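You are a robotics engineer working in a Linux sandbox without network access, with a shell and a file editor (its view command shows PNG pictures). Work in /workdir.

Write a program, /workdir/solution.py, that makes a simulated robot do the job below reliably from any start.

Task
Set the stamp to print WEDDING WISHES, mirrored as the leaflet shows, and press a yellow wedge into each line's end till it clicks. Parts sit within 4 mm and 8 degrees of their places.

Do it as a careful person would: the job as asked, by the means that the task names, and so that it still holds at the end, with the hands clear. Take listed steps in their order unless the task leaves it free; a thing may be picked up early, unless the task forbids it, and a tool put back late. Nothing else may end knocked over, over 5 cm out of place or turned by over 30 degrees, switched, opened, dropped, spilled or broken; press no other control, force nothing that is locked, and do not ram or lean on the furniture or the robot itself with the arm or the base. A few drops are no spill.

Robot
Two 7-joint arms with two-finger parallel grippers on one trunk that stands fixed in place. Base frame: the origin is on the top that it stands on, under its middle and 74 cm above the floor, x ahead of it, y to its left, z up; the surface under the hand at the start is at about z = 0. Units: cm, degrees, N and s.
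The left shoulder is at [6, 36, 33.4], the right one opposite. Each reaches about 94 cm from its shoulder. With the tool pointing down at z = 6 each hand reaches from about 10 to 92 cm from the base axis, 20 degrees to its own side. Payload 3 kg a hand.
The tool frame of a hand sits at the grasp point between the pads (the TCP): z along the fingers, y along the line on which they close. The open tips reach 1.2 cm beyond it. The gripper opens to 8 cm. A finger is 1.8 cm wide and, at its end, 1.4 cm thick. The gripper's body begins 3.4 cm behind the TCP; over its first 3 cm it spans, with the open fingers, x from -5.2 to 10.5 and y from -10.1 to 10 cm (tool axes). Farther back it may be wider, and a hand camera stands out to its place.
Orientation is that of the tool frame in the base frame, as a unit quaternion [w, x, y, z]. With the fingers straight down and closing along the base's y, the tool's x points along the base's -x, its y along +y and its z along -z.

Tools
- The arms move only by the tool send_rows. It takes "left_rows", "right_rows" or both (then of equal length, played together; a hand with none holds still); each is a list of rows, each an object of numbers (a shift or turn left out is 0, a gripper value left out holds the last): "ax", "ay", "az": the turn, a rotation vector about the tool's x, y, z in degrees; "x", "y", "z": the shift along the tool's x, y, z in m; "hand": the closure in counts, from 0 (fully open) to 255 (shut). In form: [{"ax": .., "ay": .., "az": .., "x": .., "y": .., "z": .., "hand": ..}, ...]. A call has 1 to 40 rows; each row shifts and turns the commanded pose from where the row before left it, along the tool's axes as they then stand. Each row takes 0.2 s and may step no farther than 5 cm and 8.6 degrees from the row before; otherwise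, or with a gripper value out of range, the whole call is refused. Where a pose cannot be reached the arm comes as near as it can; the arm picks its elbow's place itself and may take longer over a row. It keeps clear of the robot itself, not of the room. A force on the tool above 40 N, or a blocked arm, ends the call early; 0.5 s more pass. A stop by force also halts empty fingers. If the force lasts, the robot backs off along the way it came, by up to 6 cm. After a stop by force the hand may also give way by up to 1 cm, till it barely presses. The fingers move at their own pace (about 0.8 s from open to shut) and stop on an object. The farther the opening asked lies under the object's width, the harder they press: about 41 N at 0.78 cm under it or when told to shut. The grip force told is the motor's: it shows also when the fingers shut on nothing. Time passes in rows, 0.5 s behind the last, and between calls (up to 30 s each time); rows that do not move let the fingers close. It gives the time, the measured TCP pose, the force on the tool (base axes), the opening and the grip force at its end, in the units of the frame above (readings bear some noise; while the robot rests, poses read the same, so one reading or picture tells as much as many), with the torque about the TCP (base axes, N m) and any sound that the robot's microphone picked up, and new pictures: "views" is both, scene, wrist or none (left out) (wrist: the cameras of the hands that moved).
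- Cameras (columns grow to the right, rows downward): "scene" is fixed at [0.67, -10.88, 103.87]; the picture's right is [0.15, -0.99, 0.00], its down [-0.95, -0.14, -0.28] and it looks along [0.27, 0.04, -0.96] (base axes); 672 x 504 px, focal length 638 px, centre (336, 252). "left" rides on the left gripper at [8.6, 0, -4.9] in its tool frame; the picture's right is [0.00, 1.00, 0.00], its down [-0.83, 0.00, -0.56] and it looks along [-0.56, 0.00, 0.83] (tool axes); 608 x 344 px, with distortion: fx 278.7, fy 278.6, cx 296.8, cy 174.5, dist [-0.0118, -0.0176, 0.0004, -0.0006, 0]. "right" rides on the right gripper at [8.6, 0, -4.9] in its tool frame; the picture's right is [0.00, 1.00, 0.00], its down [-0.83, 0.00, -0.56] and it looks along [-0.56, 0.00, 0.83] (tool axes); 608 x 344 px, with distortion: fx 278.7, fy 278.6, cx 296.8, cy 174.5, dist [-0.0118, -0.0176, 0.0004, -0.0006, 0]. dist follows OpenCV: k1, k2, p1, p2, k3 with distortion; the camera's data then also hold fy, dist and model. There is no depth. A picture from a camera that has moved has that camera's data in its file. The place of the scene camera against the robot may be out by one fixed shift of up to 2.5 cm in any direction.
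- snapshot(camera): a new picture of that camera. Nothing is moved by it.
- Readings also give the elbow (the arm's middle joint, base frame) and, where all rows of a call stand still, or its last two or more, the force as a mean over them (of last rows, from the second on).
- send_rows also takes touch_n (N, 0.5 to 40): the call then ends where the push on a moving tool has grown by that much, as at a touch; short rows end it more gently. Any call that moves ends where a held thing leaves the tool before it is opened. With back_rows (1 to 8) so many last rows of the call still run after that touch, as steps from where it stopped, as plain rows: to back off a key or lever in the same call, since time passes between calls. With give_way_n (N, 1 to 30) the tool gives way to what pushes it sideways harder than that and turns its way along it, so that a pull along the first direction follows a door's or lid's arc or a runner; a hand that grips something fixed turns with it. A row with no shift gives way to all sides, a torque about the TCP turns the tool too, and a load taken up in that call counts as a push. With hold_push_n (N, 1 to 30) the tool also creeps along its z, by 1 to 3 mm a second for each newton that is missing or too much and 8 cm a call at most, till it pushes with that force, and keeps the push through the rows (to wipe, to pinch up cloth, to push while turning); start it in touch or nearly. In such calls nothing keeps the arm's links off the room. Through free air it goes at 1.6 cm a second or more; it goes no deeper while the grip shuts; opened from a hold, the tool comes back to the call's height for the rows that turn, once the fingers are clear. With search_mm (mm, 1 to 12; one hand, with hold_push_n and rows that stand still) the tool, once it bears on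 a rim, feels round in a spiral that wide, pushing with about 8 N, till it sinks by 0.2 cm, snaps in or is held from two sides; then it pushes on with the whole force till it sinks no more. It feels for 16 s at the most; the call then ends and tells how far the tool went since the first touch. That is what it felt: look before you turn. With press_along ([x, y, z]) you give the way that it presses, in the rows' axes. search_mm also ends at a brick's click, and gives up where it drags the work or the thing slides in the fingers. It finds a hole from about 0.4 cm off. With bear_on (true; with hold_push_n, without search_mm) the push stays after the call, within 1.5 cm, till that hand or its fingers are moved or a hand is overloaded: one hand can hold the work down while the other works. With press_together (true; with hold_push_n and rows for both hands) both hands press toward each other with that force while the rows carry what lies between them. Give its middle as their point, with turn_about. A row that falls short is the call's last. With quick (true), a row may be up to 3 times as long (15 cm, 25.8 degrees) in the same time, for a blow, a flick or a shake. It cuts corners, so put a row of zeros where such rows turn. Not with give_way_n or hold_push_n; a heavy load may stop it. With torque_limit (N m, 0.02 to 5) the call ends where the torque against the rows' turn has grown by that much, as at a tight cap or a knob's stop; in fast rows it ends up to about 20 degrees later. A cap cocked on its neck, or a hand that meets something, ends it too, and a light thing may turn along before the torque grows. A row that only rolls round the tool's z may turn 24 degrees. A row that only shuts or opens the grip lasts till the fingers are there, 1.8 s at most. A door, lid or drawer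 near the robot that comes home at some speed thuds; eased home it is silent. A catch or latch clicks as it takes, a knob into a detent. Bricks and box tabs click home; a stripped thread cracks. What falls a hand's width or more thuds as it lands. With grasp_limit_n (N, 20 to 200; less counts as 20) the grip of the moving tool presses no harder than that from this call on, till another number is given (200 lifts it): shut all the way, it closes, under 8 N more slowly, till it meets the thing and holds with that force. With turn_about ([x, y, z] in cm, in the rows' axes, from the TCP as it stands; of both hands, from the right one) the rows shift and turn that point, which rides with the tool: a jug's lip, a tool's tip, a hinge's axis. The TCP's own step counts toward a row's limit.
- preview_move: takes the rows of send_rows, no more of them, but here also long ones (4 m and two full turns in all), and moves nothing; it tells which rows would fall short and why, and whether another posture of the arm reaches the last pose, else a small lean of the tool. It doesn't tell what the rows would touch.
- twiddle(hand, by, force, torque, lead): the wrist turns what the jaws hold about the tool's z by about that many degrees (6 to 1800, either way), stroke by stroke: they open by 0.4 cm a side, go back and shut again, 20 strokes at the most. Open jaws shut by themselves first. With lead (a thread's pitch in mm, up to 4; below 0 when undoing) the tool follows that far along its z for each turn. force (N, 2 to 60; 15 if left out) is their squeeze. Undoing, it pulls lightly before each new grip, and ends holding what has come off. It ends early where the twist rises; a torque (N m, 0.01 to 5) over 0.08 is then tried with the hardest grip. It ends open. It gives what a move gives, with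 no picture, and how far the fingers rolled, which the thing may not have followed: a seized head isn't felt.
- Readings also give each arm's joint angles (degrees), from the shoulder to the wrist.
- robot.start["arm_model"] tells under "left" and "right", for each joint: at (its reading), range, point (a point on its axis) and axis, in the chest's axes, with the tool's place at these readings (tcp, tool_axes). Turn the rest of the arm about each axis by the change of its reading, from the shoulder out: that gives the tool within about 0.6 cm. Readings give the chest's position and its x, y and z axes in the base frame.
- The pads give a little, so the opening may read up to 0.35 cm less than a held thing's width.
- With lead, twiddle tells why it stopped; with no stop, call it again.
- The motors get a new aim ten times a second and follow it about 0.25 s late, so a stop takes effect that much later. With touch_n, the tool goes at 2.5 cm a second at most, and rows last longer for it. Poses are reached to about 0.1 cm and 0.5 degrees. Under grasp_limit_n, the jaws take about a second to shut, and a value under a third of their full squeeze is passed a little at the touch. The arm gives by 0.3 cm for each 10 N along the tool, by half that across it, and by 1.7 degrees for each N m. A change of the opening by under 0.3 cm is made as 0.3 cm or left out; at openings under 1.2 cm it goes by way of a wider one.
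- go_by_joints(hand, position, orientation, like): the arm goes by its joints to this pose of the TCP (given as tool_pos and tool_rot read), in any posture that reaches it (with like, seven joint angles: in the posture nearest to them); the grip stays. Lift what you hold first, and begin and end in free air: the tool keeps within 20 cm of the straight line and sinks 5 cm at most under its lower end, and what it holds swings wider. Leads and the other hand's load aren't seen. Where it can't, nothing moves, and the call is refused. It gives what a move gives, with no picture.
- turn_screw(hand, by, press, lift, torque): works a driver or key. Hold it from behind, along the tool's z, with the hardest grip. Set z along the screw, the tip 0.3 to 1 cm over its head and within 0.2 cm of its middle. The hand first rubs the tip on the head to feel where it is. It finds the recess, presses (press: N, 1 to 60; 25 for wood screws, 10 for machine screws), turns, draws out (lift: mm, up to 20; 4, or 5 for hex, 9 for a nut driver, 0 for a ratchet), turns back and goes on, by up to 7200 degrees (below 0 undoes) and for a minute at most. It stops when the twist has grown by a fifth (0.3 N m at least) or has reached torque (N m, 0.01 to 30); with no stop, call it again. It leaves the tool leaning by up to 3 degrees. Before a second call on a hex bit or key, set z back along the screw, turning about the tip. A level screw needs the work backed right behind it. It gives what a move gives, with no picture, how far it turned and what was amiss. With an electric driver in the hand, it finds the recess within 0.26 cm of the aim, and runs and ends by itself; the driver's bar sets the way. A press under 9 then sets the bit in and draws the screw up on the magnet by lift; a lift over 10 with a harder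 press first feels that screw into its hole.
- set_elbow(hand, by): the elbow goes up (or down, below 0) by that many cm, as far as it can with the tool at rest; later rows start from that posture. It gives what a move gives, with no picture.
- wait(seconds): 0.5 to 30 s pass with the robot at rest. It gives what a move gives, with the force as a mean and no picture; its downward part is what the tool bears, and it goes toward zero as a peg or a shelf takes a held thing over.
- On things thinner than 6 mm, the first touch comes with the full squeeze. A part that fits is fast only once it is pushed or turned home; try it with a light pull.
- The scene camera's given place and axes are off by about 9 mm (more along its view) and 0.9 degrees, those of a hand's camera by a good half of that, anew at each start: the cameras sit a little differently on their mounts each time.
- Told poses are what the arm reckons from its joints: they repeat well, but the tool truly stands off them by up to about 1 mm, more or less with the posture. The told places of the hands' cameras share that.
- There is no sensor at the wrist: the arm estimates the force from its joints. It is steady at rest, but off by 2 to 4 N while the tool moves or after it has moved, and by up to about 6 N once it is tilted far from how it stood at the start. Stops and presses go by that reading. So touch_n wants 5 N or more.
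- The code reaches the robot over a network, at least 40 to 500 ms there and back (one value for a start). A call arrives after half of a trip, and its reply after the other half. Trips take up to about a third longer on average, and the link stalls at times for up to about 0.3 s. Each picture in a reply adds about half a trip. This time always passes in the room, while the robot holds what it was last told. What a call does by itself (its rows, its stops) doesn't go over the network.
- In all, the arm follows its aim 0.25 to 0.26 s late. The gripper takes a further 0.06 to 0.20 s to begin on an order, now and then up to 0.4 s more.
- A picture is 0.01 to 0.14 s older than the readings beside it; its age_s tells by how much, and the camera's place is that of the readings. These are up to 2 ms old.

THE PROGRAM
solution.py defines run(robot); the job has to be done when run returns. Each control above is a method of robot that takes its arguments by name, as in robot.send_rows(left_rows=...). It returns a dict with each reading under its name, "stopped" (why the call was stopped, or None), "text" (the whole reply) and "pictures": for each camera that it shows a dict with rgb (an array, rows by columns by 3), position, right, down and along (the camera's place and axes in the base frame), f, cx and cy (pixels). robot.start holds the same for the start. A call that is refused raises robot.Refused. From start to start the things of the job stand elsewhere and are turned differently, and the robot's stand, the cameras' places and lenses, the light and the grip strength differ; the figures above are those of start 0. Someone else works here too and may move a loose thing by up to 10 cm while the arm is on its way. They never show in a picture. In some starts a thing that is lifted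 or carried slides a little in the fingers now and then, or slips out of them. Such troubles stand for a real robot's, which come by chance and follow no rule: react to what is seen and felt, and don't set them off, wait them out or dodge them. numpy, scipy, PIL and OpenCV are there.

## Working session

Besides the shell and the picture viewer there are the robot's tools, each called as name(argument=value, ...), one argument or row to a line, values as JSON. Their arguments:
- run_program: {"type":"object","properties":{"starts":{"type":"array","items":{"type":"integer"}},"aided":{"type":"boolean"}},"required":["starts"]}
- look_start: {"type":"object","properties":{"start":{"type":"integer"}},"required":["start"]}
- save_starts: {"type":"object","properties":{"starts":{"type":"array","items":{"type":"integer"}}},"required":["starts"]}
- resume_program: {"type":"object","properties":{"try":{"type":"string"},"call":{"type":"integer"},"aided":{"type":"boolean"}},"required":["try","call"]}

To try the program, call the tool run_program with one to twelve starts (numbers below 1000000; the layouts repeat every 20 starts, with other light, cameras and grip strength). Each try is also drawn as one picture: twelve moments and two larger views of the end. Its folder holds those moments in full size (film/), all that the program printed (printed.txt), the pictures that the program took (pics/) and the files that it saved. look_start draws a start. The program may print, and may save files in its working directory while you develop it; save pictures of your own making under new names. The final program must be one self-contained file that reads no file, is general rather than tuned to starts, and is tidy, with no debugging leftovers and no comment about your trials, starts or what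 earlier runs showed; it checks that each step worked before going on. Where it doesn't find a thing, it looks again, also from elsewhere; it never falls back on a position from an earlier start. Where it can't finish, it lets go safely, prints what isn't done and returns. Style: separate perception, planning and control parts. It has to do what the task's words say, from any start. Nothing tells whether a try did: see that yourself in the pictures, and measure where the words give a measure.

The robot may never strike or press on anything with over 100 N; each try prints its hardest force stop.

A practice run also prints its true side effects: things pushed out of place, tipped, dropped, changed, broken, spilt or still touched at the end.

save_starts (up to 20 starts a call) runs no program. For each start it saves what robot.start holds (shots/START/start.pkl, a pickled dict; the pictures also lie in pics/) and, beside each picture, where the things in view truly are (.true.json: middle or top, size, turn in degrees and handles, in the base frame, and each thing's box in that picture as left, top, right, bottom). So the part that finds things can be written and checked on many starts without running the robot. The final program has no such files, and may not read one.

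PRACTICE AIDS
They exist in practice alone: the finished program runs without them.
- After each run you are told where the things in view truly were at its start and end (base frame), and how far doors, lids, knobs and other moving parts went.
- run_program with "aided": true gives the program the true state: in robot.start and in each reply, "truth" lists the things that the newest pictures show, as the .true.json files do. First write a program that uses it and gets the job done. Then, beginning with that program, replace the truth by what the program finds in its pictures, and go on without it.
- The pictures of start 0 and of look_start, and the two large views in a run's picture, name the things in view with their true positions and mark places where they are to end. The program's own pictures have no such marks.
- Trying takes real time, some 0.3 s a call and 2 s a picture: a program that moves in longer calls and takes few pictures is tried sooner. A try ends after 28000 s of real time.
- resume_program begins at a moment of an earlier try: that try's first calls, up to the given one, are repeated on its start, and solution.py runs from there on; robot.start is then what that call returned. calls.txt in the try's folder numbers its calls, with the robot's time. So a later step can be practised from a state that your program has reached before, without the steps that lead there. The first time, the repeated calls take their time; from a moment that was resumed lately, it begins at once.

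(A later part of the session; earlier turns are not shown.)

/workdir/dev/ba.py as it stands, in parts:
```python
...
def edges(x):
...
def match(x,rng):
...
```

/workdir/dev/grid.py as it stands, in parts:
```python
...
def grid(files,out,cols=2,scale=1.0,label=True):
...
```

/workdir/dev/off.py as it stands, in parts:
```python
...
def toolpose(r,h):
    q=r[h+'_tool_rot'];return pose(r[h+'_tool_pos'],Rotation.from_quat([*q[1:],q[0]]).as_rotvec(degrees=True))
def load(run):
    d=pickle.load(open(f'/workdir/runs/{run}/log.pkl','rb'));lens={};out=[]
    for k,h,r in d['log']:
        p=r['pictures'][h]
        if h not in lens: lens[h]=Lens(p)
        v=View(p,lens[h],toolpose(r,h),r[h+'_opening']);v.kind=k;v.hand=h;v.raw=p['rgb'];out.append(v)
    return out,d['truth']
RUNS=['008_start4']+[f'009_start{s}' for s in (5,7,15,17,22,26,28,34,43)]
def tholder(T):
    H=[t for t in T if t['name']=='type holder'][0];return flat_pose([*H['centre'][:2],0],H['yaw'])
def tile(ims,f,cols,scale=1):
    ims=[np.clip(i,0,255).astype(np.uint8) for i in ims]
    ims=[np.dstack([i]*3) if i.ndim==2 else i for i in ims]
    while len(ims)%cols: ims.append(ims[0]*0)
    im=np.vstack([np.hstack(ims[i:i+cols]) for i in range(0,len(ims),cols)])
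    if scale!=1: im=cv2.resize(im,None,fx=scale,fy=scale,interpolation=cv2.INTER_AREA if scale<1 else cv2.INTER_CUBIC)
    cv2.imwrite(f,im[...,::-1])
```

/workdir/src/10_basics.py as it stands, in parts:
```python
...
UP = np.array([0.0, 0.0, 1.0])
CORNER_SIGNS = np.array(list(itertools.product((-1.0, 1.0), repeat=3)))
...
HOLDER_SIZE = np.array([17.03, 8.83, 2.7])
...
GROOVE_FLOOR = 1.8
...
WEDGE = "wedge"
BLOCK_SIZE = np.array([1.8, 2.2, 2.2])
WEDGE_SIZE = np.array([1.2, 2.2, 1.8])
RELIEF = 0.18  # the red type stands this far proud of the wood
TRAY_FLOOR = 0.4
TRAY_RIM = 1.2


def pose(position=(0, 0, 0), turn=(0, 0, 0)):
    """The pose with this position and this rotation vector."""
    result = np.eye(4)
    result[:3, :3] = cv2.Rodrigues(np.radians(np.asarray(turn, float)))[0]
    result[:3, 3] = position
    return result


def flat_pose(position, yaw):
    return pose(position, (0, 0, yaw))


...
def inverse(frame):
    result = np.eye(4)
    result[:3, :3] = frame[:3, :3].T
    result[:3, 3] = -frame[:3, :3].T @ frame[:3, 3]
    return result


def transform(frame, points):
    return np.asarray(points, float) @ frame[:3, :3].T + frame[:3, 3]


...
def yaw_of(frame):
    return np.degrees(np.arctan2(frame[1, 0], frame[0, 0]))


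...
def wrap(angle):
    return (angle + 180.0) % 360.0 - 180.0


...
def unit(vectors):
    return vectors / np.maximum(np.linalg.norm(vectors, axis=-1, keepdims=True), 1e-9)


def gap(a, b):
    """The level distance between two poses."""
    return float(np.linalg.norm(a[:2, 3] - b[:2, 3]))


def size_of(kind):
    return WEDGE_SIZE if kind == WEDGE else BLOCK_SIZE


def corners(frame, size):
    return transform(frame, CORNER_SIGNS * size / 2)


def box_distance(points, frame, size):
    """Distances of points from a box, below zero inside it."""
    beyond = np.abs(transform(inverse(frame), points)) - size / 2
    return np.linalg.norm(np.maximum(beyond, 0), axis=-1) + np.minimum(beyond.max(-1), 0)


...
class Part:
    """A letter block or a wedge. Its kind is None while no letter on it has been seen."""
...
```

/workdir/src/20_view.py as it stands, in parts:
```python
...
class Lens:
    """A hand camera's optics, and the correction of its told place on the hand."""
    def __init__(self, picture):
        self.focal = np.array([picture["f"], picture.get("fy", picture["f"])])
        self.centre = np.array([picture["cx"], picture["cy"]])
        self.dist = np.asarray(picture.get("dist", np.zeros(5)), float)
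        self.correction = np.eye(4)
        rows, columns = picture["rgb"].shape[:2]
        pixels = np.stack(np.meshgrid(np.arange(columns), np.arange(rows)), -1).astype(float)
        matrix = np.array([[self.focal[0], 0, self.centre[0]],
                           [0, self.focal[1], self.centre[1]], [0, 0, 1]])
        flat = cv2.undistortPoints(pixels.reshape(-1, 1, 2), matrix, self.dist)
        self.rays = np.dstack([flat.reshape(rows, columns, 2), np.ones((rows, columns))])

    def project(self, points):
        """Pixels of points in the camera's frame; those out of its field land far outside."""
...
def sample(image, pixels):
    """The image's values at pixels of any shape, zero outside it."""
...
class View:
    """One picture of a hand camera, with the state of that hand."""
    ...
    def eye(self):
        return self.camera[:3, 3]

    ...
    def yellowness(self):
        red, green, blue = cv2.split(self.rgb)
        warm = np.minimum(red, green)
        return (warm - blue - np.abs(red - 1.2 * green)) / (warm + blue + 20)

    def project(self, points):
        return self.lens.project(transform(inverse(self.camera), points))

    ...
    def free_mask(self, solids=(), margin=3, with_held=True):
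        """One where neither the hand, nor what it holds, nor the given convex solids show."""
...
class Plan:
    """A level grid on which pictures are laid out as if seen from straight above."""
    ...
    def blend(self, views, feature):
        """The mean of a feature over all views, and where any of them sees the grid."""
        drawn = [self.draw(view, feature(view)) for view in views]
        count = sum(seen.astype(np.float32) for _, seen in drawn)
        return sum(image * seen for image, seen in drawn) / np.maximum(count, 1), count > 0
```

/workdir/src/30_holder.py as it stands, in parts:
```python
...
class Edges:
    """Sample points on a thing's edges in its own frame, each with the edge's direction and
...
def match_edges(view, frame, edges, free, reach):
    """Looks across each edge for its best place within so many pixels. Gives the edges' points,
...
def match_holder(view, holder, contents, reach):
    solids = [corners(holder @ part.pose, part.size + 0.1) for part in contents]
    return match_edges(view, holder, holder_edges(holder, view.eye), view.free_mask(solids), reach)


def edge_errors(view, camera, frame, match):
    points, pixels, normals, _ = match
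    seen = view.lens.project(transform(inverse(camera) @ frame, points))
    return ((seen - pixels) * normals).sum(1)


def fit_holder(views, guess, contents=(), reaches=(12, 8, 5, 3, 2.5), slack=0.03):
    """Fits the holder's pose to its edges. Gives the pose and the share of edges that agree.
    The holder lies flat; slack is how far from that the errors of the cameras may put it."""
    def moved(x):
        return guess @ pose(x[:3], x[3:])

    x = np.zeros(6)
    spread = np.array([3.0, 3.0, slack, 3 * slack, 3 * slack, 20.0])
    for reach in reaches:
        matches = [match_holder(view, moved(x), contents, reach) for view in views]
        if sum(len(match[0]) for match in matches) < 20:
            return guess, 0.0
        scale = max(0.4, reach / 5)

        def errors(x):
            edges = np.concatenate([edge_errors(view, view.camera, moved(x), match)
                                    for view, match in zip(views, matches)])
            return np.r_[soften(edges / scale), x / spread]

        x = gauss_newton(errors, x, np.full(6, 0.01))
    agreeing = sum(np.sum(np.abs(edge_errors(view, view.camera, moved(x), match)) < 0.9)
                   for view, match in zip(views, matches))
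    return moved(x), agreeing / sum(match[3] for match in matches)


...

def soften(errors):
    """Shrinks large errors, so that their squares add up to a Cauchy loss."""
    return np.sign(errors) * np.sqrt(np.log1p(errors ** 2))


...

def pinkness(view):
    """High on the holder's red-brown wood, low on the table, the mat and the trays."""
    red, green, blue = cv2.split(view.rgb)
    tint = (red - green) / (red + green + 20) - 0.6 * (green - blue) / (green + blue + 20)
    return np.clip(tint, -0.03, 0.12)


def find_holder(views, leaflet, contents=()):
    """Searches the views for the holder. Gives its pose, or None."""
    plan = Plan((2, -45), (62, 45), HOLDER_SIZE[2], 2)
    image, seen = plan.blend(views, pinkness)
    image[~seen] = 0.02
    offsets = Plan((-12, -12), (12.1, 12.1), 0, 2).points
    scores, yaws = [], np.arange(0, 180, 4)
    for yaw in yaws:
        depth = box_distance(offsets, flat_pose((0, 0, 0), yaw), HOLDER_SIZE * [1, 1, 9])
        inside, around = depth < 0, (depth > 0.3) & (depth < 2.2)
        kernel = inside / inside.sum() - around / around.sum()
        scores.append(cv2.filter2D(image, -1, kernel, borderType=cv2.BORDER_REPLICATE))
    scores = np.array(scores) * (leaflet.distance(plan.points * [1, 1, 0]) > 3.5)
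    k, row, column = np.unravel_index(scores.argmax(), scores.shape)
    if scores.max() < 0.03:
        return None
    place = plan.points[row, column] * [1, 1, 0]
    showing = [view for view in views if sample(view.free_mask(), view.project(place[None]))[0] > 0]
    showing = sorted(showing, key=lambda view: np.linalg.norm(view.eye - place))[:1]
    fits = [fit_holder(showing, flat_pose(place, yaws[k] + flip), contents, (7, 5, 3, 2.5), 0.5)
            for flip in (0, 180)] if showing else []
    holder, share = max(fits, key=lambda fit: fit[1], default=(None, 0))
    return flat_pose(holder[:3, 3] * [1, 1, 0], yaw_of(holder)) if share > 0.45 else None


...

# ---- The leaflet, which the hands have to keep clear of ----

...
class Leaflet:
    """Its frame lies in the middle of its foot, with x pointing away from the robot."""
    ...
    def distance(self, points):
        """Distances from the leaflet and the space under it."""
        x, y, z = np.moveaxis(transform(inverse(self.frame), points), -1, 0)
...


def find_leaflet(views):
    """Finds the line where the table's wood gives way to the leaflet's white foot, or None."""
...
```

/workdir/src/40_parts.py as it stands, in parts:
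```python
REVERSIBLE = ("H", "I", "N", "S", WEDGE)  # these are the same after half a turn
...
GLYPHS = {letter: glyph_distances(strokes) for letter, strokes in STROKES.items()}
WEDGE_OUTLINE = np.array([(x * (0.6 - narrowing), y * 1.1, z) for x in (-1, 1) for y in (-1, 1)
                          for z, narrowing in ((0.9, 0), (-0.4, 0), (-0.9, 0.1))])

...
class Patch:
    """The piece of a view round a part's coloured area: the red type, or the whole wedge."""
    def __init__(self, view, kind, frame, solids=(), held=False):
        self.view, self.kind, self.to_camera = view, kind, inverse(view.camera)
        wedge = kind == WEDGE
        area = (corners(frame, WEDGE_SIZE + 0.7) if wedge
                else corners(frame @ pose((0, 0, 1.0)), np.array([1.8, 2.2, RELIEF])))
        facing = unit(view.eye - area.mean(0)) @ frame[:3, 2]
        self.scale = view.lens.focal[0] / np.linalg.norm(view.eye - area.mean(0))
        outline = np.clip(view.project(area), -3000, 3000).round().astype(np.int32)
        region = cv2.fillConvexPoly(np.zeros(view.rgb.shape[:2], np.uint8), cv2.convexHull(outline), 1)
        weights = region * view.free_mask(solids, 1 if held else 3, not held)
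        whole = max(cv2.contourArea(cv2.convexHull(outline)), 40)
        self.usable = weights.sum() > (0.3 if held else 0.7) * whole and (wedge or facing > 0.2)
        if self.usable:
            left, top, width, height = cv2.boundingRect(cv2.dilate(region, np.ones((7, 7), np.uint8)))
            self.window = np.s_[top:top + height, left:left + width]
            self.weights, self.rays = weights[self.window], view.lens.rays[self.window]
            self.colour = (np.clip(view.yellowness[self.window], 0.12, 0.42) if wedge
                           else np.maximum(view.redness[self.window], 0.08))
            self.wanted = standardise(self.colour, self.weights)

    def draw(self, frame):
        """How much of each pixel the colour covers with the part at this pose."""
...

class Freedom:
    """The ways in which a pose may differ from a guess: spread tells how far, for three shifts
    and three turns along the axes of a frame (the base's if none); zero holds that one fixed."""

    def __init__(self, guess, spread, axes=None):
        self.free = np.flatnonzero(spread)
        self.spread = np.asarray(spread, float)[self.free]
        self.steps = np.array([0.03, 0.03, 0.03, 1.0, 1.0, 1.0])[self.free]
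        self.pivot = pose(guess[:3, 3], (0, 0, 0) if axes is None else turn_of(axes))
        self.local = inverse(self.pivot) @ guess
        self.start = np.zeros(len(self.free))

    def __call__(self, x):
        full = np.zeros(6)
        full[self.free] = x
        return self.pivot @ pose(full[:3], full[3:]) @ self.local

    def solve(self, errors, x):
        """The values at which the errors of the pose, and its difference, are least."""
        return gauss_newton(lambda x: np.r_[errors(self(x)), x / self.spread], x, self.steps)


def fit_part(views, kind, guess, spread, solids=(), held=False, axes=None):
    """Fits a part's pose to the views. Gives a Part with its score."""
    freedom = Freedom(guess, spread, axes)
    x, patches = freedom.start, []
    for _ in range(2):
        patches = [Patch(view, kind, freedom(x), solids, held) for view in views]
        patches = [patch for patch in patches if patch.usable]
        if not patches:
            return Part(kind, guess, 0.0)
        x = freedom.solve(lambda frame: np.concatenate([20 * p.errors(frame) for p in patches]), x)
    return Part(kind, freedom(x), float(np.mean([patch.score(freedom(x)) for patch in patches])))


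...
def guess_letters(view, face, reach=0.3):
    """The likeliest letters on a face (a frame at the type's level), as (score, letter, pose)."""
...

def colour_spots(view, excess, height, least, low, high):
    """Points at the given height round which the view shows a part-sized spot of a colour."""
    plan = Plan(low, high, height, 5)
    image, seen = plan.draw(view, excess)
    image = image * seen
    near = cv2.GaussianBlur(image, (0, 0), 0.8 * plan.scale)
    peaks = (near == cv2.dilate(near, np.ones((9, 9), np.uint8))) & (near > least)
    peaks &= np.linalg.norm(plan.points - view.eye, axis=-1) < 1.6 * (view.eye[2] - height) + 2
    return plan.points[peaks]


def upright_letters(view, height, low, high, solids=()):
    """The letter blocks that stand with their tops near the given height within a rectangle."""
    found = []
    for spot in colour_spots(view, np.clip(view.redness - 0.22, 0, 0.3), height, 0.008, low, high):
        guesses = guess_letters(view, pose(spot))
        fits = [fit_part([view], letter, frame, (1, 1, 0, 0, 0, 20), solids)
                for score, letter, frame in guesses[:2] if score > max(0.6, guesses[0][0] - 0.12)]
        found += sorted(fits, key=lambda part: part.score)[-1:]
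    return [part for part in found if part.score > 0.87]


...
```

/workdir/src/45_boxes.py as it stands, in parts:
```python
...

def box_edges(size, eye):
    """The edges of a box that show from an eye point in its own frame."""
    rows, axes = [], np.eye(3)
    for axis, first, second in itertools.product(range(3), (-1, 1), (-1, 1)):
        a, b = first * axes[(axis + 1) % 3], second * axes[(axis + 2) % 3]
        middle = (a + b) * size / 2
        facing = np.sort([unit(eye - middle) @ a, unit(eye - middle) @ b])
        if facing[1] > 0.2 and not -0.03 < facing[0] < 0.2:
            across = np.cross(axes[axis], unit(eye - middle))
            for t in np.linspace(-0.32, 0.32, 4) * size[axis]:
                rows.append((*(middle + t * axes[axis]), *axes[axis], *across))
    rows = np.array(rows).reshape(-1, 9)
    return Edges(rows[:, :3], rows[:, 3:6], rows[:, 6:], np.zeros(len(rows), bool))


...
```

View /workdir/tmp/g.png

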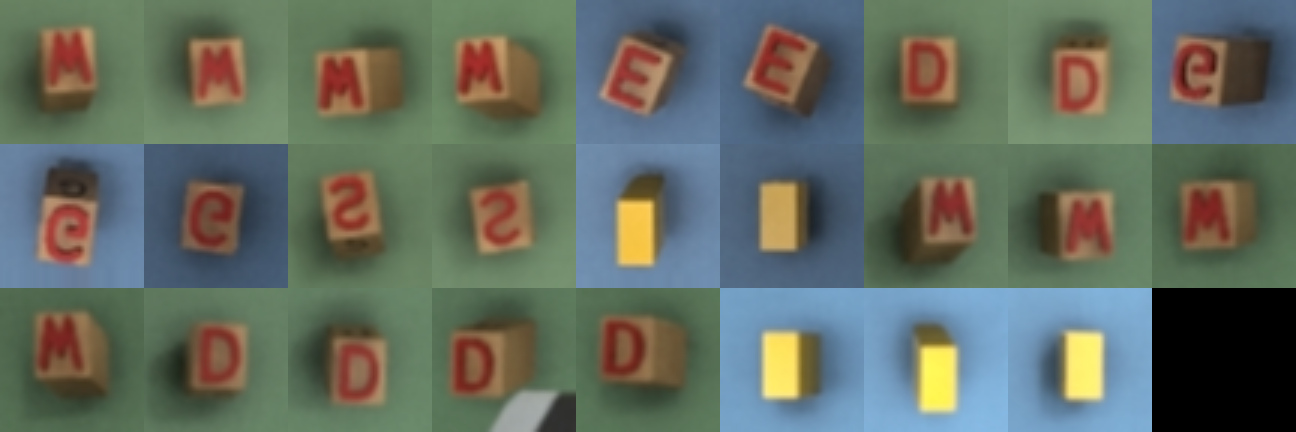

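```bash
cd /workdir/dev && cat > t15.py <<'E'
from off import *
boxes=[((-.9,4,-.9),(.9,5.5,1.2)),((-.9,-5.5,-.9),(.9,-4,1.2)),((-1.1,4,-3.4),(1.1,6.8,-.9)),((-1.1,-6.8,-3.4),(1.1,-4,-.9)),((-3.2,-10.1,-10),(3.2,10.1,-3.4)),((-5.2,-2.5,-8),(-3,2.5,-3.4)),((7,-2.5,-8),(10.5,2.5,-3.4))]
ims=[]
for run in('010_start19','010_start13'):
  d=pickle.load(open(f'/workdir/runs/{run}/log.pkl','rb'))
  for k,h,r in d['log'][1:]:
    o='left' if h=='right' else 'right';p=r['pictures'][h];v=View(p,Lens(p),toolpose(r,h),8);T=toolpose(r,o)
    im=cv2.resize(p['rgb'],None,fx=2,fy=2,interpolation=cv2.INTER_CUBIC)
    for lo,hi in boxes:
        c=transform(T,np.where(CORNER_SIGNS>0,hi,lo));u=(v.project(c)*2).round().astype(int)
        for i,j in itertools.combinations(range(8),2):
            if (CORNER_SIGNS[i]!=CORNER_SIGNS[j]).sum()==1: cv2.line(im,tuple(u[i].tolist()),tuple(u[j].tolist()),(255,0,0),1)
    ims.append(im[:,:650] if h=='left' else im[:,-650:])
tile(ims,'/workdir/tmp/g.png',2)
E
python3 t15.py
```

```text
(no output)
```

View /workdir/tmp/g.png

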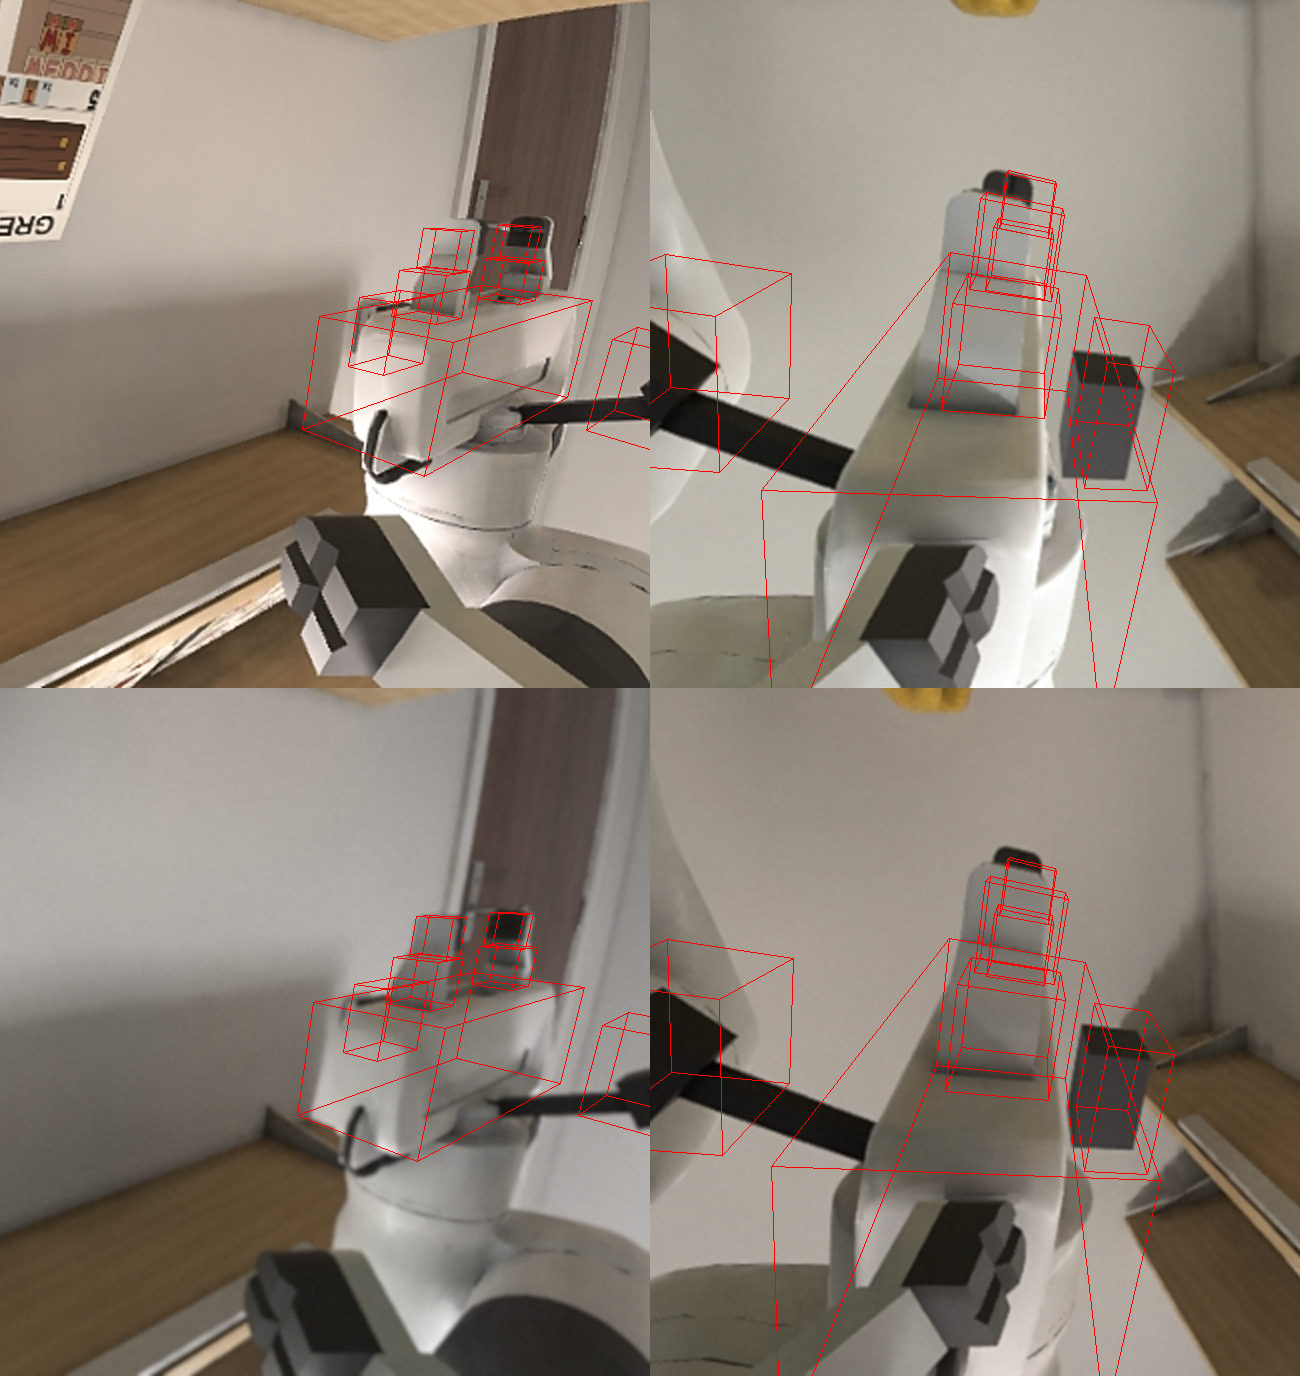

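```bash
cd /workdir/dev && cat > t16.py <<'E'
from off import *
cal=pickle.load(open('/workdir/tmp/cal.pkl','rb'))
ims=[]
for run in('009_start7','009_start22'):
    V,T=load(run)
    for v in V: v.lens.correction=cal[run,v.hand]
    sv=[v for v in V if v.kind=='survey']
    pl=Plan((4,-66),(56,66),0.6,10)
    best=np.full(pl.points.shape[:2],1e9);im=np.zeros(pl.points.shape)
    for v in sv:
        i,s=pl.draw(v,v.rgb);d=np.linalg.norm(pl.points-v.eye,axis=-1)+~s*1e9
        im[d<best]=i[d<best];best=np.minimum(best,d)
    im=im.astype(np.uint8).copy()
    for sg in(1,-1):
        for r in (8,10): cv2.circle(im,(20,660+sg*360),r*10,(255,0,0),1)
    ims.append(im.transpose(1,0,2)[::-1,::-1])
tile(ims,'/workdir/tmp/g.png',1)
E
python3 t16.py; grep -ho '"name": "[a-z]* letter tray"[^}]*' ../shots/*/pics/*.true.json | head -3; python3 - <<'E'
import json,glob
for f in glob.glob('/workdir/shots/[047]/pics/*scene.true.json'):
    d=json.load(open(f)); d=d if isinstance(d,list) else list(d.values())[0]
    print({t['name'] for t in d})
E
```

```text
Traceback (most recent call last):
  File "<stdin>", line 4, in <module>
TypeError: 'float' object is not iterable
```

View /workdir/tmp/g.png

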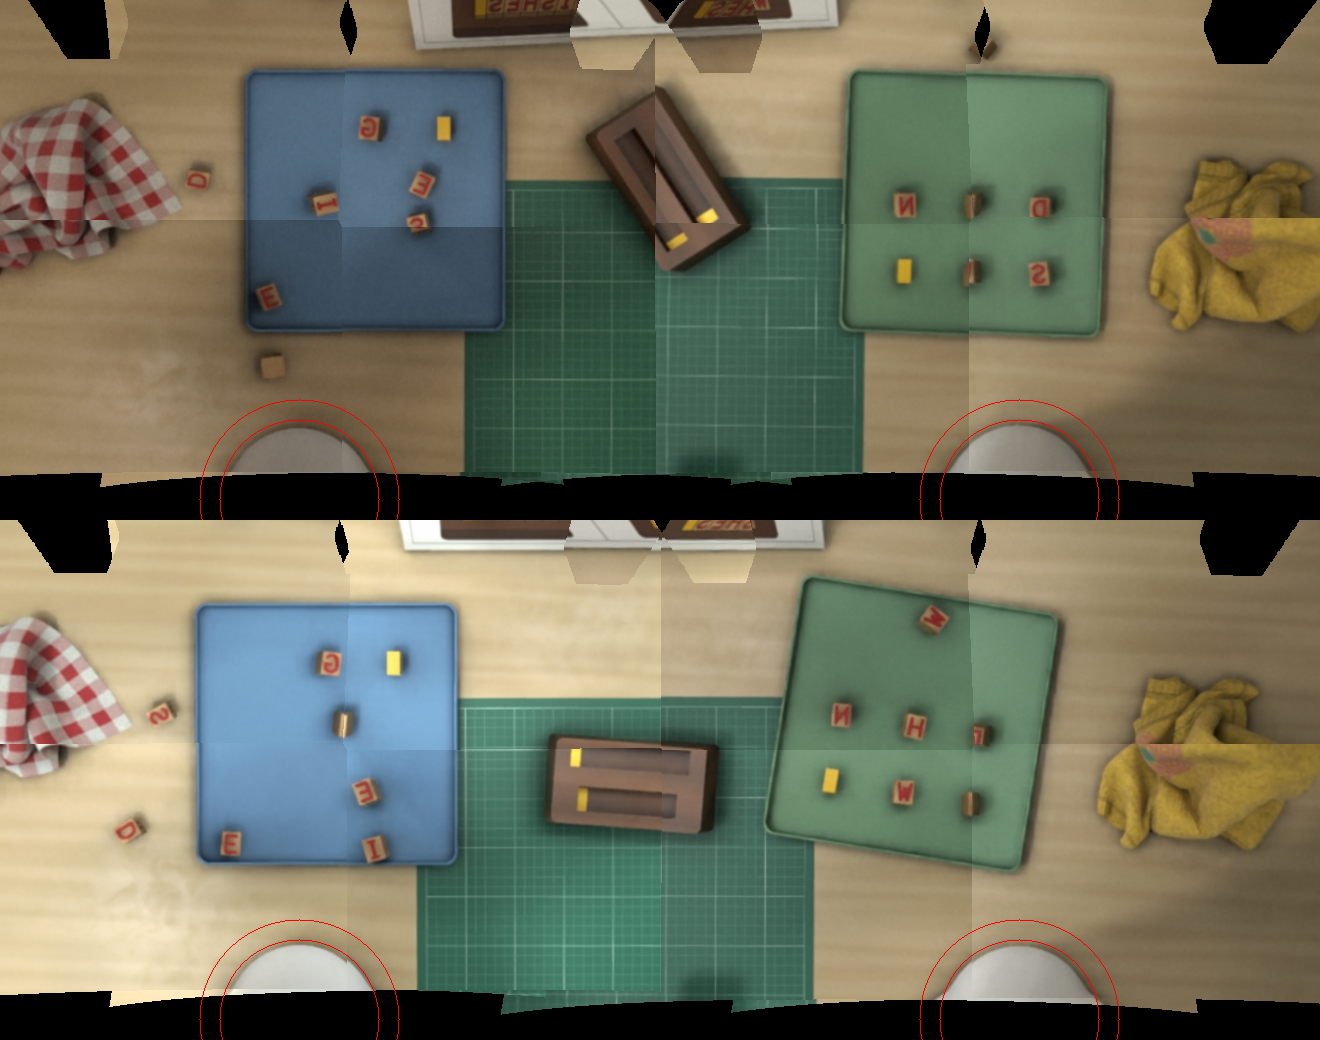

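```bash
cd /workdir && python3 - <<'E'
s=open('src/20_view.py').read()
s=s.replace("return (warm - blue - np.abs(red - 1.2 * green)) / (warm + blue + 20)","return (warm - blue) / (warm + blue + 20)")
s+='''def find_rectangle(plan, image, size, yaws, allowed=1.0):
    """The level pose at which a rectangle stands out most from its surround, and by how much."""
    reach = np.ceil(np.linalg.norm(size) / 2 + 2.5)
    offsets = Plan((-reach, -reach), (reach + 0.1, reach + 0.1), 0, plan.scale).points
    scores = []
    for yaw in yaws:
        depth = box_distance(offsets, flat_pose((0, 0, 0), yaw), np.array([*size, 99]))
        inside, around = depth < 0, (depth > 0.3) & (depth < 2.2)
        kernel = inside / inside.sum() - around / around.sum()
        scores.append(allowed * cv2.filter2D(image, -1, kernel, borderType=cv2.BORDER_REPLICATE))
    k, row, column = np.unravel_index(np.argmax(scores), np.shape(scores))
    return flat_pose(plan.points[row, column] * [1, 1, 0], yaws[k]), scores[k][row, column]


'''
open('src/20_view.py','w').write(s)

s=open('src/30_holder.py').read()
# holder fit on the shared Freedom helper
old=s[s.index("def fit_holder("):s.index("def soften(")]
new='''def fit_holder(views, guess, contents=(), slack=0.03, level=3.0, reaches=(12, 8, 5, 3, 2.5)):
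    """Fits the holder's pose to its edges. Gives the pose and the share of edges that agree.
    It may be off by level along the table, and by slack out of its plane."""
    freedom = Freedom(guess, (level, level, slack, 3 * slack, 3 * slack, 7 * level))
    x = freedom.start
    for reach in reaches:
        matches = [match_holder(view, freedom(x), contents, reach) for view in views]
        if sum(len(match[0]) for match in matches) < 20:
            return guess, 0.0
        x = freedom.solve(lambda frame: soften(edge_errors(views, frame, matches) / max(0.4, reach / 5)), x)
    return freedom(x), agreement(views, freedom(x), matches)


def seek_holder(views, guess, contents=(), slack=0.03):
    """Fits the holder from ever farther starts round the guess, till one fits well."""
    best = (guess, 0.0)
    for start in sorted(itertools.product((-1.8, -0.9, 0, 0.9, 1.8), repeat=2), key=np.linalg.norm):
        fit = fit_holder(views, guess @ pose((*start, 0)), contents, slack)
        best = fit if fit[1] > best[1] else best
        if best[1] > 0.85:
            break
    return best


'''
s=s.replace(old,new)
old=s[s.index("def edge_errors("):s.index("def fit_holder(")]
new='''def edge_errors(views, frame, matches):
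    """How many pixels the edges of a thing at this pose lie off those that were found."""
    return np.concatenate([((view.project(transform(frame, points)) - pixels) * normals).sum(1)
                           for view, (points, pixels, normals, _) in zip(views, matches)])


def agreement(views, frame, matches, within=0.9):
    agreeing = np.sum(np.abs(edge_errors(views, frame, matches)) < within)
    return agreeing / max(sum(match[3] for match in matches), 1)


'''
s=s.replace(old,new)
solver=s[s.index("def soften("):s.index("def pinkness(")]
s=s.replace(solver,"")
old=s[s.index("def find_holder("):s.index("# ---- The leaflet")]
new='''def views_of(views, holder):
    """The views that show most of the holder, those with the fullest sight first."""
    top = transform(holder, Plan(-HOLDER_SIZE / 2, HOLDER_SIZE / 2, HOLDER_SIZE[2], 1).points)
    shares = [sample(view.free_mask(), view.project(top)).mean() for view in views]
    order = np.argsort([0.003 * np.linalg.norm(view.eye - holder[:3, 3]) - share
                        for view, share in zip(views, shares)])
    return [views[k] for k in order if shares[k] > 0.6]


def find_holder(views, leaflet, contents=(), slack=0.5):
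    """Searches the views for the holder. Gives its pose, or None."""
    plan = Plan((2, -50), (62, 50), HOLDER_SIZE[2], 2)
    image, seen = plan.blend(views, pinkness)
    image[~seen] = 0.02
    allowed = leaflet.distance(plan.points * [1, 1, 0]) > 3.5
    guess, _ = find_rectangle(plan, image, HOLDER_SIZE[:2], np.arange(0, 180, 4), allowed)
    showing = views_of(views, guess)[:1]
    if not showing:
        return None
    holder, share = max((seek_holder(showing, guess @ flat_pose((0, 0, 0), flip), contents, slack)
                         for flip in (0, 180)), key=lambda fit: fit[1])
    return flat_pose(holder[:3, 3] * [1, 1, 0], yaw_of(holder)) if share > 0.6 else None


def calibrate(views, holder):
    """Corrects the place of one hand's camera from its views of the holder.
    Gives the holder's pose, and the share of edges that agree in each view."""
    lens = views[0].lens
    matches = [match_holder(view, seek_holder([view], holder, slack=1.0)[0], (), 2.5) for view in views]

    def placed(x):
        lens.correction = pose(x[:3], x[3:6])
        return holder @ pose(x[6:9], (0, 0, x[9]))

    x = np.zeros(10)
    for scale in (10.0, 2.0, 0.7):
        x = least_squares(lambda x: np.r_[edge_errors(views, placed(x), matches), x[:6] * scale], x,
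                          loss="cauchy", f_scale=scale).x
    holder = placed(x)
    return holder, [agreement([view], holder, [match], 2.5) for view, match in zip(views, matches)]


'''
s=s.replace(old,new)
leaf=s[s.index("# ---- The leaflet"):]
s=s[:s.index("# ---- The leaflet")]
open('src/30_holder.py','w').write(s)

p=open('src/40_parts.py').read()
freedom=p[p.index("class Freedom"):p.index("def fit_part(")]
p=p.replace(freedom,"")
open('src/25_fit.py','w').write("# ---- Fitting poses ----\n\n"+solver+freedom)
p=p.replace("np.clip(view.yellowness[self.window], 0.12, 0.42)","np.clip(view.yellowness[self.window], -0.05, 0.3)")
p=p[:p.index("def upright_letters(")]
open('src/40_parts.py','w').write(p)

open('src/50_scene.py','w').write(leaf.replace("# ---- The leaflet, which the hands have to keep clear of ----","# ---- What the hands have to keep clear of ----")+'''def find_trays(views):
    """The poses of the blue and the green tray, as far as they show."""
    def blue(view):
        return (view.rgb[..., 2] > 1.1 * view.rgb[..., 1]).astype(np.float32)

    def light_green(view):
        red, green, blue = cv2.split(view.rgb)
        return ((green > 1.08 * red) & (green > 1.08 * blue) & (red > 0.8 * blue)).astype(np.float32)

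    plan = Plan((2, -70), (66, 70), TRAY_RIM, 2)
    fits = [find_rectangle(plan, plan.blend(views, colour)[0], TRAY_SIZE[:2], np.arange(-44, 46, 2))
            for colour in (blue, light_green)]
    return [frame for frame, contrast in fits if contrast > 0.35]


def find_cloths(views, plan, leaflet):
    """Where on the plan a chequered napkin or a yellow rag lies."""
    def gaudy(view):
        return ((view.redness > 0.3) | (view.yellowness > 0.33)).astype(np.float32)

    marked = (plan.blend(views, gaudy)[0] > 0.4) & (leaflet.distance(plan.points * [1, 1, 0]) > 1)
    disc = [cv2.getStructuringElement(cv2.MORPH_ELLIPSE, (int(cm * plan.scale) | 1,) * 2) for cm in (2.5, 6, 1.5)]
    joined = cv2.morphologyEx(marked.astype(np.uint8), cv2.MORPH_CLOSE, disc[0])
    _, labels = cv2.connectedComponents(joined)
    broad = np.unique(labels[cv2.erode(joined, disc[1], borderValue=0) > 0])
    return cv2.dilate(np.isin(labels, broad).astype(np.uint8), disc[2]) > 0


class Scene:
    """What is known of the table. Loose parts are in the base frame, seated ones in the holder's."""

    def __init__(self):
        self.leaflet = Leaflet(flat_pose((45, 0, 0), 0), 80)  # a wide berth till it has been seen
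        self.holder = None
        self.loose, self.seated = [], {}
        self.plan = Plan((0, -80), (70, 80), 2.0, 4)
        self.levels = np.zeros(self.plan.points.shape[:2], np.float32)  # what a part would stand on
        self.heights = self.levels.copy()  # with the trays' rims and the cloths

    def map_table(self, views):
        self.levels[:], self.heights[:] = 0, 0
        for tray in find_trays(views):
            depth = box_distance(self.plan.points, tray, TRAY_SIZE)
            self.levels[depth < 0] = self.heights[depth < 0] = TRAY_FLOOR
            self.heights[(depth > -1.3) & (depth < 0.6)] = TRAY_RIM
        self.heights[find_cloths(views, self.plan, self.leaflet)] = CLOTH_HEIGHT

    def look_up(self, grid, points):
        cells = np.rint((points[..., :2] - self.plan.low) * self.plan.scale).astype(int)
        return grid[cells[..., 1].clip(0, grid.shape[0] - 1), cells[..., 0].clip(0, grid.shape[1] - 1)]

    def from_holder(self, points):
        """Level distances from the holder's outline."""
        if self.holder is None:
            return np.full(np.shape(points)[:-1], np.inf)
        return box_distance(points, self.holder, HOLDER_SIZE * [1, 1, 99])

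    def height_at(self, points):
        return np.maximum(self.look_up(self.heights, points), HOLDER_SIZE[2] * (self.from_holder(points) < 0.2))

    def levels_at(self, point):
        """The heights on which a part at this place may stand."""
        if self.from_holder(point) < 0:
            return [GROOVE_FLOOR, HOLDER_SIZE[2], GROOVE_FLOOR + BLOCK_SIZE[2]]
        return [float(self.look_up(self.levels, point))]

    def may_hold_part(self, point):
        return (self.leaflet.distance(point * [1, 1, 0]) > 0.5
                and self.look_up(self.heights, point) < CLOTH_HEIGHT
                and all(np.linalg.norm(part.pose[:2, 3] - point[:2]) > 1.0 for part in self.seated_parts()))

    def seated_parts(self):
        return [Part(part.kind, self.holder @ part.pose) for part in self.seated.values()]


''')
s=open('src/10_basics.py').read()
s=s.replace("TRAY_FLOOR = 0.4\n","TRAY_SIZE = np.array([26.2, 26.2, 99.0])\nTRAY_FLOOR = 0.4\n").replace("TRAY_RIM = 1.2\n","TRAY_RIM = 1.2\nCLOTH_HEIGHT = 4.0\n")
open('src/10_basics.py','w').write(s)

s=open('src/45_boxes.py').read()
s=s[:s.index("def box_edges")]+'''def box_edges(kind, eye):
    """The edges of a part's body that show from an eye point in its own frame."""
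    size = size_of(kind) - (kind != WEDGE) * RELIEF * UP
    centre = (size - size_of(kind)) / 2
    rows, axes = [], np.eye(3)
    for axis, first, second in itertools.product(range(3), (-1, 1), (-1, 1)):
        a, b = first * axes[(axis + 1) % 3], second * axes[(axis + 2) % 3]
        middle = centre + (a + b) * size / 2
        sight = unit(eye - middle)
        facing = sorted([sight @ a, sight @ b])
        if facing[1] > 0.2 and not -0.03 < facing[0] < 0.2:
            for t in np.linspace(-0.32, 0.32, 5) * size[axis]:
                rows.append((*(middle + t * axes[axis]), *axes[axis], *np.cross(axes[axis], sight)))
    rows = np.array(rows).reshape(-1, 9)
    if kind == WEDGE:
        rows[:, 0] *= np.interp(rows[:, 2], (-0.9, -0.4), (1 - WEDGE_TAPER / 0.6, 1))
    return Edges(rows[:, :3], rows[:, 3:6], rows[:, 6:], np.zeros(len(rows), bool))


def fit_box(views, kind, guess, spread, solids=(), held=False, axes=None, reaches=(4, 3, 2)):
    """Fits a part to its edges. Gives a Part whose score is the share of edges that agree."""
    freedom = Freedom(guess, spread, axes)
    masks = [view.free_mask(solids, 1 if held else 3, not held) for view in views]
    x = freedom.start
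    for reach in reaches:
        frame = freedom(x)
        matches = [match_edges(view, frame, box_edges(kind, transform(inverse(frame), view.eye)), mask, reach)
                   for view, mask in zip(views, masks)]
        if sum(len(match[0]) for match in matches) < 8:
            return Part(kind, guess, 0.0)
        x = freedom.solve(lambda frame: soften(edge_errors(views, frame, matches) / 0.6), x)
    return Part(kind, freedom(x), agreement(views, freedom(x), matches, 0.8))


'''
open('src/45_boxes.py','w').write(s)
p=open('src/40_parts.py').read()
p=p.replace("WEDGE_OUTLINE =","WEDGE_TAPER = 0.1\nWEDGE_OUTLINE =").replace("(-0.9, 0.1))]","(-0.9, WEDGE_TAPER))]")
open('src/40_parts.py','w').write(p)
E
cat > src/55_find.py <<'E'
# ---- Finding the parts ----

LEVEL_FREEDOM = (1, 1, 0, 0, 0, 20)


def face_colour(view, frame, size):
    """The mean colour of the middle of a box's upper face."""
    points = transform(frame, CORNER_SIGNS * size * 0.22) * [1, 1, 0]
    top = corners(frame, size)[:, 2].max()
    return sample(view.rgb, view.project(points + top * UP)).mean(0)


def is_yellow(colour):
    red, green, blue = colour
    return blue < 0.64 * green and 0.97 * green < red < 1.45 * green


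def letter_at(view, spot, solids=()):
    """The upright block whose type lies about at this point."""
    guesses = guess_letters(view, pose(spot))
    fits = [fit_part([view], letter, frame, LEVEL_FREEDOM, solids)
            for score, letter, frame in guesses[:2] if score > max(0.6, guesses[0][0] - 0.12)]
    return max((part for part in fits if part.score > 0.92), key=lambda part: part.score, default=None)


def refine_wedge(view, guess, spread=LEVEL_FREEDOM, solids=()):
    """Fits a wedge by its colour, then by its edges. Gives None where that is no wedge."""
    rough = fit_part([view], WEDGE, guess, LEVEL_FREEDOM, solids)
    fine = fit_box([view], WEDGE, rough.pose, spread, solids, reaches=(3, 2.5, 2))
    if rough.score > 0.7 and fine.score > 0.65 and is_yellow(face_colour(view, fine.pose, WEDGE_SIZE)):
        return Part(WEDGE, fine.pose, (rough.score + fine.score) / 2)
    return None


def wedge_at(view, spot, solids=()):
    """The upright wedge whose middle lies about at this point."""
    patch = Patch(view, WEDGE, pose(spot), solids)
    if not patch.usable:
        return None
    score, yaw = max((patch.score(flat_pose(spot, yaw)), yaw) for yaw in range(0, 180, 15))
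    return refine_wedge(view, flat_pose(spot, yaw), solids=solids) if score > 0.5 else None


def upright_parts(view, scene):
    """The loose upright parts that one view shows on the table and the trays."""
    found, floor = [], view.lens.floor
    searches = ((letter_at, np.clip(view.redness - 0.22, 0, 0.3), 0.008, BLOCK_SIZE[2] - RELIEF / 2),
                (wedge_at, np.clip(view.yellowness - 0.2, 0, 0.1), 0.012, WEDGE_SIZE[2] / 2))
    for identify, excess, least, rise in searches:
        for spot in colour_spots(view, excess, floor + rise + TRAY_FLOOR / 2, least):
            clear = all(np.linalg.norm(part.pose[:2, 3] - spot[:2]) > 2 for part in found)
            if clear and scene.may_hold_part(spot) and scene.from_holder(spot) > 0.5:
                height = floor + rise + scene.levels_at(spot)[0]
                spot = spot + (view.eye - spot) * (height - spot[2]) / (view.eye[2] - spot[2])
                part = identify(view, spot)
                found += [part] if part else []
    return found


def merge_sightings(parts):
    """Keeps the best of the sightings at each place."""
    merged = []
    for part in sorted(parts, key=lambda part: (part.kind == WEDGE, -part.score)):
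        if all(gap(part.pose, other.pose) > 1.5 for other in merged):
            merged.append(part)
    return merged


def locate_upright(view, part, scene):
    """Measures anew an upright part that should be near where it was. Gives None if it isn't."""
    solids = [corners(other.pose, other.size) for other in scene.loose + scene.seated_parts()
              if other is not part and gap(other.pose, part.pose) > 1.5]
    solids = [solid for solid in solids
              if np.linalg.norm(solid.mean(0) - view.eye) < np.linalg.norm(part.pose[:3, 3] - view.eye)]
    level = flat_pose(part.pose[:3, 3], yaw_of(part.pose))
    if part.kind == WEDGE:
        return refine_wedge(view, level, solids=solids)
    found = letter_at(view, level[:3, 3] + UP * (BLOCK_SIZE[2] - RELIEF) / 2, solids)
    return found if found and found.kind == part.kind else None


def locate_held(view, part):
    """Measures how a part that is held upright lies in the fingers. Gives it in the tool frame."""
    spread, fits = (0.4, 0.1, 0.3, 0.3, 8, 1), []
    for x, z in sorted(itertools.product((0, -0.35, 0.35), (0, -0.3, 0.3)), key=np.linalg.norm):
        guess = view.tool @ pose((x, 0, z)) @ part.pose
        fit = fit_part([view], part.kind, guess, spread, held=True, axes=view.tool)
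        if part.kind == WEDGE:
            fit = fit_box([view], WEDGE, guess, spread, held=True, axes=view.tool, reaches=(6, 4, 2.5))
        fits.append(Part(part.kind, inverse(view.tool) @ fit.pose, fit.score))
        if fit.score > (0.75 if part.kind == WEDGE else 0.95):
            break
    return max(fits, key=lambda fit: fit.score)


E
python3 - <<'E'
p=open('/workdir/src/40_parts.py').read()
p=p.replace("def colour_spots(view, excess, height, least, low, high):","def colour_spots(view, excess, height, least):")
p=p.replace("    plan = Plan(low, high, height, 5)\n","    reach = 1.25 * (view.eye[2] - height) + 3\n    plan = Plan(view.eye - reach, view.eye + reach, height, 5)\n")
p=p.replace("    peaks &= np.linalg.norm(plan.points - view.eye, axis=-1) < 1.6 * (view.eye[2] - height) + 2\n    return plan.points[peaks]","    return plan.points[peaks & (np.linalg.norm((plan.points - view.eye)[..., :2], axis=-1) < reach)]")
open('/workdir/src/40_parts.py','w').write(p)
p=open('/workdir/src/20_view.py').read()
p=p.replace("        self.correction = np.eye(4)\n","        self.correction = np.eye(4)\n        self.floor = 0.0  # the table's height as this arm reckons it\n")
open('/workdir/src/20_view.py','w').write(p)
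p=open('/workdir/src/30_holder.py').read()
p=p.replace("    holder = placed(x)\n","    holder = placed(x)\n    lens.floor = holder[2, 3]\n")
open('/workdir/src/30_holder.py','w').write(p)
E
cd dev && cat > t11.py <<'E'
from off import *
def kind(t): return WEDGE if 'wedge' in t['name'] else t['name'][7].upper()
ims=[];cal={}
for run in RUNS:
    V,T=load(run);t0=time.time()
    sv=[v for v in V if v.kind=='survey'];sc=Scene()
    sc.leaflet=find_leaflet(sv);sc.holder=find_holder(sv,sc.leaflet)
    for h in('left','right'):
        cv=[v for v in V if v.kind=='calib' and v.hand==h]+views_of([v for v in sv if v.hand==h],sc.holder)
        H,sh=calibrate(cv,sc.holder);X=inverse(tholder(T))@H;cal[run,h]=(cv[0].lens.correction,cv[0].lens.floor)
        print('   ',X[:3,3].round(2),round(yaw_of(X),1),np.round(sh,2))
    sc.map_table(sv);ims.append((sc.heights*60).T[::-1,::-1])
    P=merge_sightings([p for v in sv for p in upright_parts(v,sc)])
    out=[];E=[]
    for t in T:
        if not(t['name'].startswith('letter') or 'wedge' in t['name']): continue
        m=[p for p in P if np.linalg.norm(p.pose[:2,3]-t['centre'][:2])<1.2]
        if not m: out.append(('MISS',kind(t),t['centre']));continue
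        p=m[0];P.remove(p);dy=wrap(yaw_of(p.pose)-t['yaw'])
        if p.kind in REVERSIBLE: dy=wrap(2*dy)/2
        if p.kind!=kind(t) or abs(dy)>6: out.append(('BAD',kind(t),p.kind,round(dy),round(p.score,2)))
        else: E.append([*(p.pose[:3,3]-t['centre']),dy,p.score])
    E=np.array(E)
    print(run,round(time.time()-t0,1),'mean',E.mean(0).round(2),'max',abs(E).max(0).round(2),'min',E[:,4].min().round(2),out,[('FALSE',p.kind,p.pose[:3,3].round(1),round(p.score,2)) for p in P])
tile(ims,'/workdir/tmp/g.png',2,.7)
pickle.dump(cal,open('/workdir/tmp/cal.pkl','wb'))
E
python3 t11.py
```

```text
    [-0.06 -0.14  0.03] -0.4 [1.   0.99 0.99 1.   1.   0.99 0.97]
    [-0.04 -0.11  0.03] -0.5 [0.99 0.99 0.99 0.99 1.   0.99 0.99]
008_start4 2.0 mean [ 0.03 -0.1   0.03  0.19  0.99] max [0.06 0.14 0.03 0.9  0.99] min 0.97 [] []
    [-0.09  0.03 -0.01] -0.0 [0.94 1.   0.97 0.99 1.   0.99]
    [-0.08 -0.04  0.2 ] 0.0 [0.94 0.97 0.99 0.99 0.94 1.   1.  ]
009_start5 2.4 mean [-0.07 -0.06  0.08  0.2   0.98] max [0.15 0.15 0.2  1.77 1.  ] min 0.97 [] []
    [ 0.05  0.05 -0.02] 0.4 [0.95 0.99 1.   1.   0.99 0.98 0.99]
    [ 0.04 -0.07  0.15] 0.1 [0.97 0.97 1.   1.   0.93 1.  ]
009_start7 1.7 mean [-0.02 -0.04  0.06  0.36  0.99] max [0.18 0.09 0.15 1.37 0.99] min 0.98 [('MISS', 'I', [19.6, 38.8, 0.9]), ('MISS', 'W', [51.2, -32.1, 1.1])] []
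    [0.03 0.13 0.02] -0.1 [1.   0.99 1.   0.99 1.   1.   0.98]
    [0.   0.08 0.13] -0.1 [0.99 0.99 1.   0.99 1.   1.   0.99]
009_start15 1.8 mean [-0.05  0.03  0.07  0.16  0.99] max [0.12 0.08 0.13 1.54 1.  ] min 0.98 [] []
    [0.09 0.08 0.  ] 0.1 [0.99 1.   1.   0.99 0.88]
    [0.08 0.12 0.03] 0.1 [0.98 1.   0.99 0.99 1.   0.99 0.98]
009_start17 2.4 mean [-0.04 -0.07  0.01 -0.25  0.99] max [0.09 0.14 0.03 1.46 1.  ] min 0.97 [] []
    [0.03 0.12 0.05] -0.3 [1.   0.99 1.   0.99 0.99 1.   1.  ]
    [-0.06  0.21  0.15] -0.2 [1.   0.99 0.9  0.98 0.99 0.99 1.  ]
009_start22 1.9 mean [ 0.12 -0.02  0.1   0.33  0.99] max [0.22 0.11 0.15 2.11 0.99] min 0.99 [] []
    [-0.08 -0.03  0.05] -0.4 [0.98 1.   0.99 1.   1.   0.99 0.98]
    [-0.07 -0.09  0.18] -0.3 [1.   1.   0.99 1.   1.   0.92 1.  ]
009_start26 1.9 mean [ 0.01 -0.03  0.11 -0.07  0.99] max [0.11 0.11 0.18 1.25 0.99] min 0.97 [] []
    [0.1  0.02 0.01] 0.2 [0.99 1.   1.   1.   0.99]
    [-0.01  0.06  0.12] 0.0 [1.   1.   0.99 0.99 1.   1.   0.97 1.   0.98]
009_start28 2.0 mean [0.06 0.01 0.07 0.18 0.99] max [0.12 0.12 0.12 1.54 0.99] min 0.96 [] []
    [-0.05  0.05 -0.05] -0.1 [1.   1.   0.99 0.99 1.   0.99 1.  ]
    [-0.15 -0.02  0.2 ] -0.1 [1.   0.99 0.99 1.   1.   1.   1.  ]
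009_start34 2.0 mean [-0.1   0.02  0.07  0.41  0.99] max [0.18 0.09 0.2  1.77 0.99] min 0.98 [] []
    [ 0.01  0.13 -0.09] 0.5 [1.   1.   1.   0.99 0.99 1.   0.95]
    [-0.1 -0.   0.1] 0.4 [1.   1.   0.99 1.   0.92 0.75 0.85]
009_start43 1.9 mean [-0.08 -0.05 -0.   -0.16  0.99] max [0.17 0.13 0.1  1.39 1.  ] min 0.98 [] []
```

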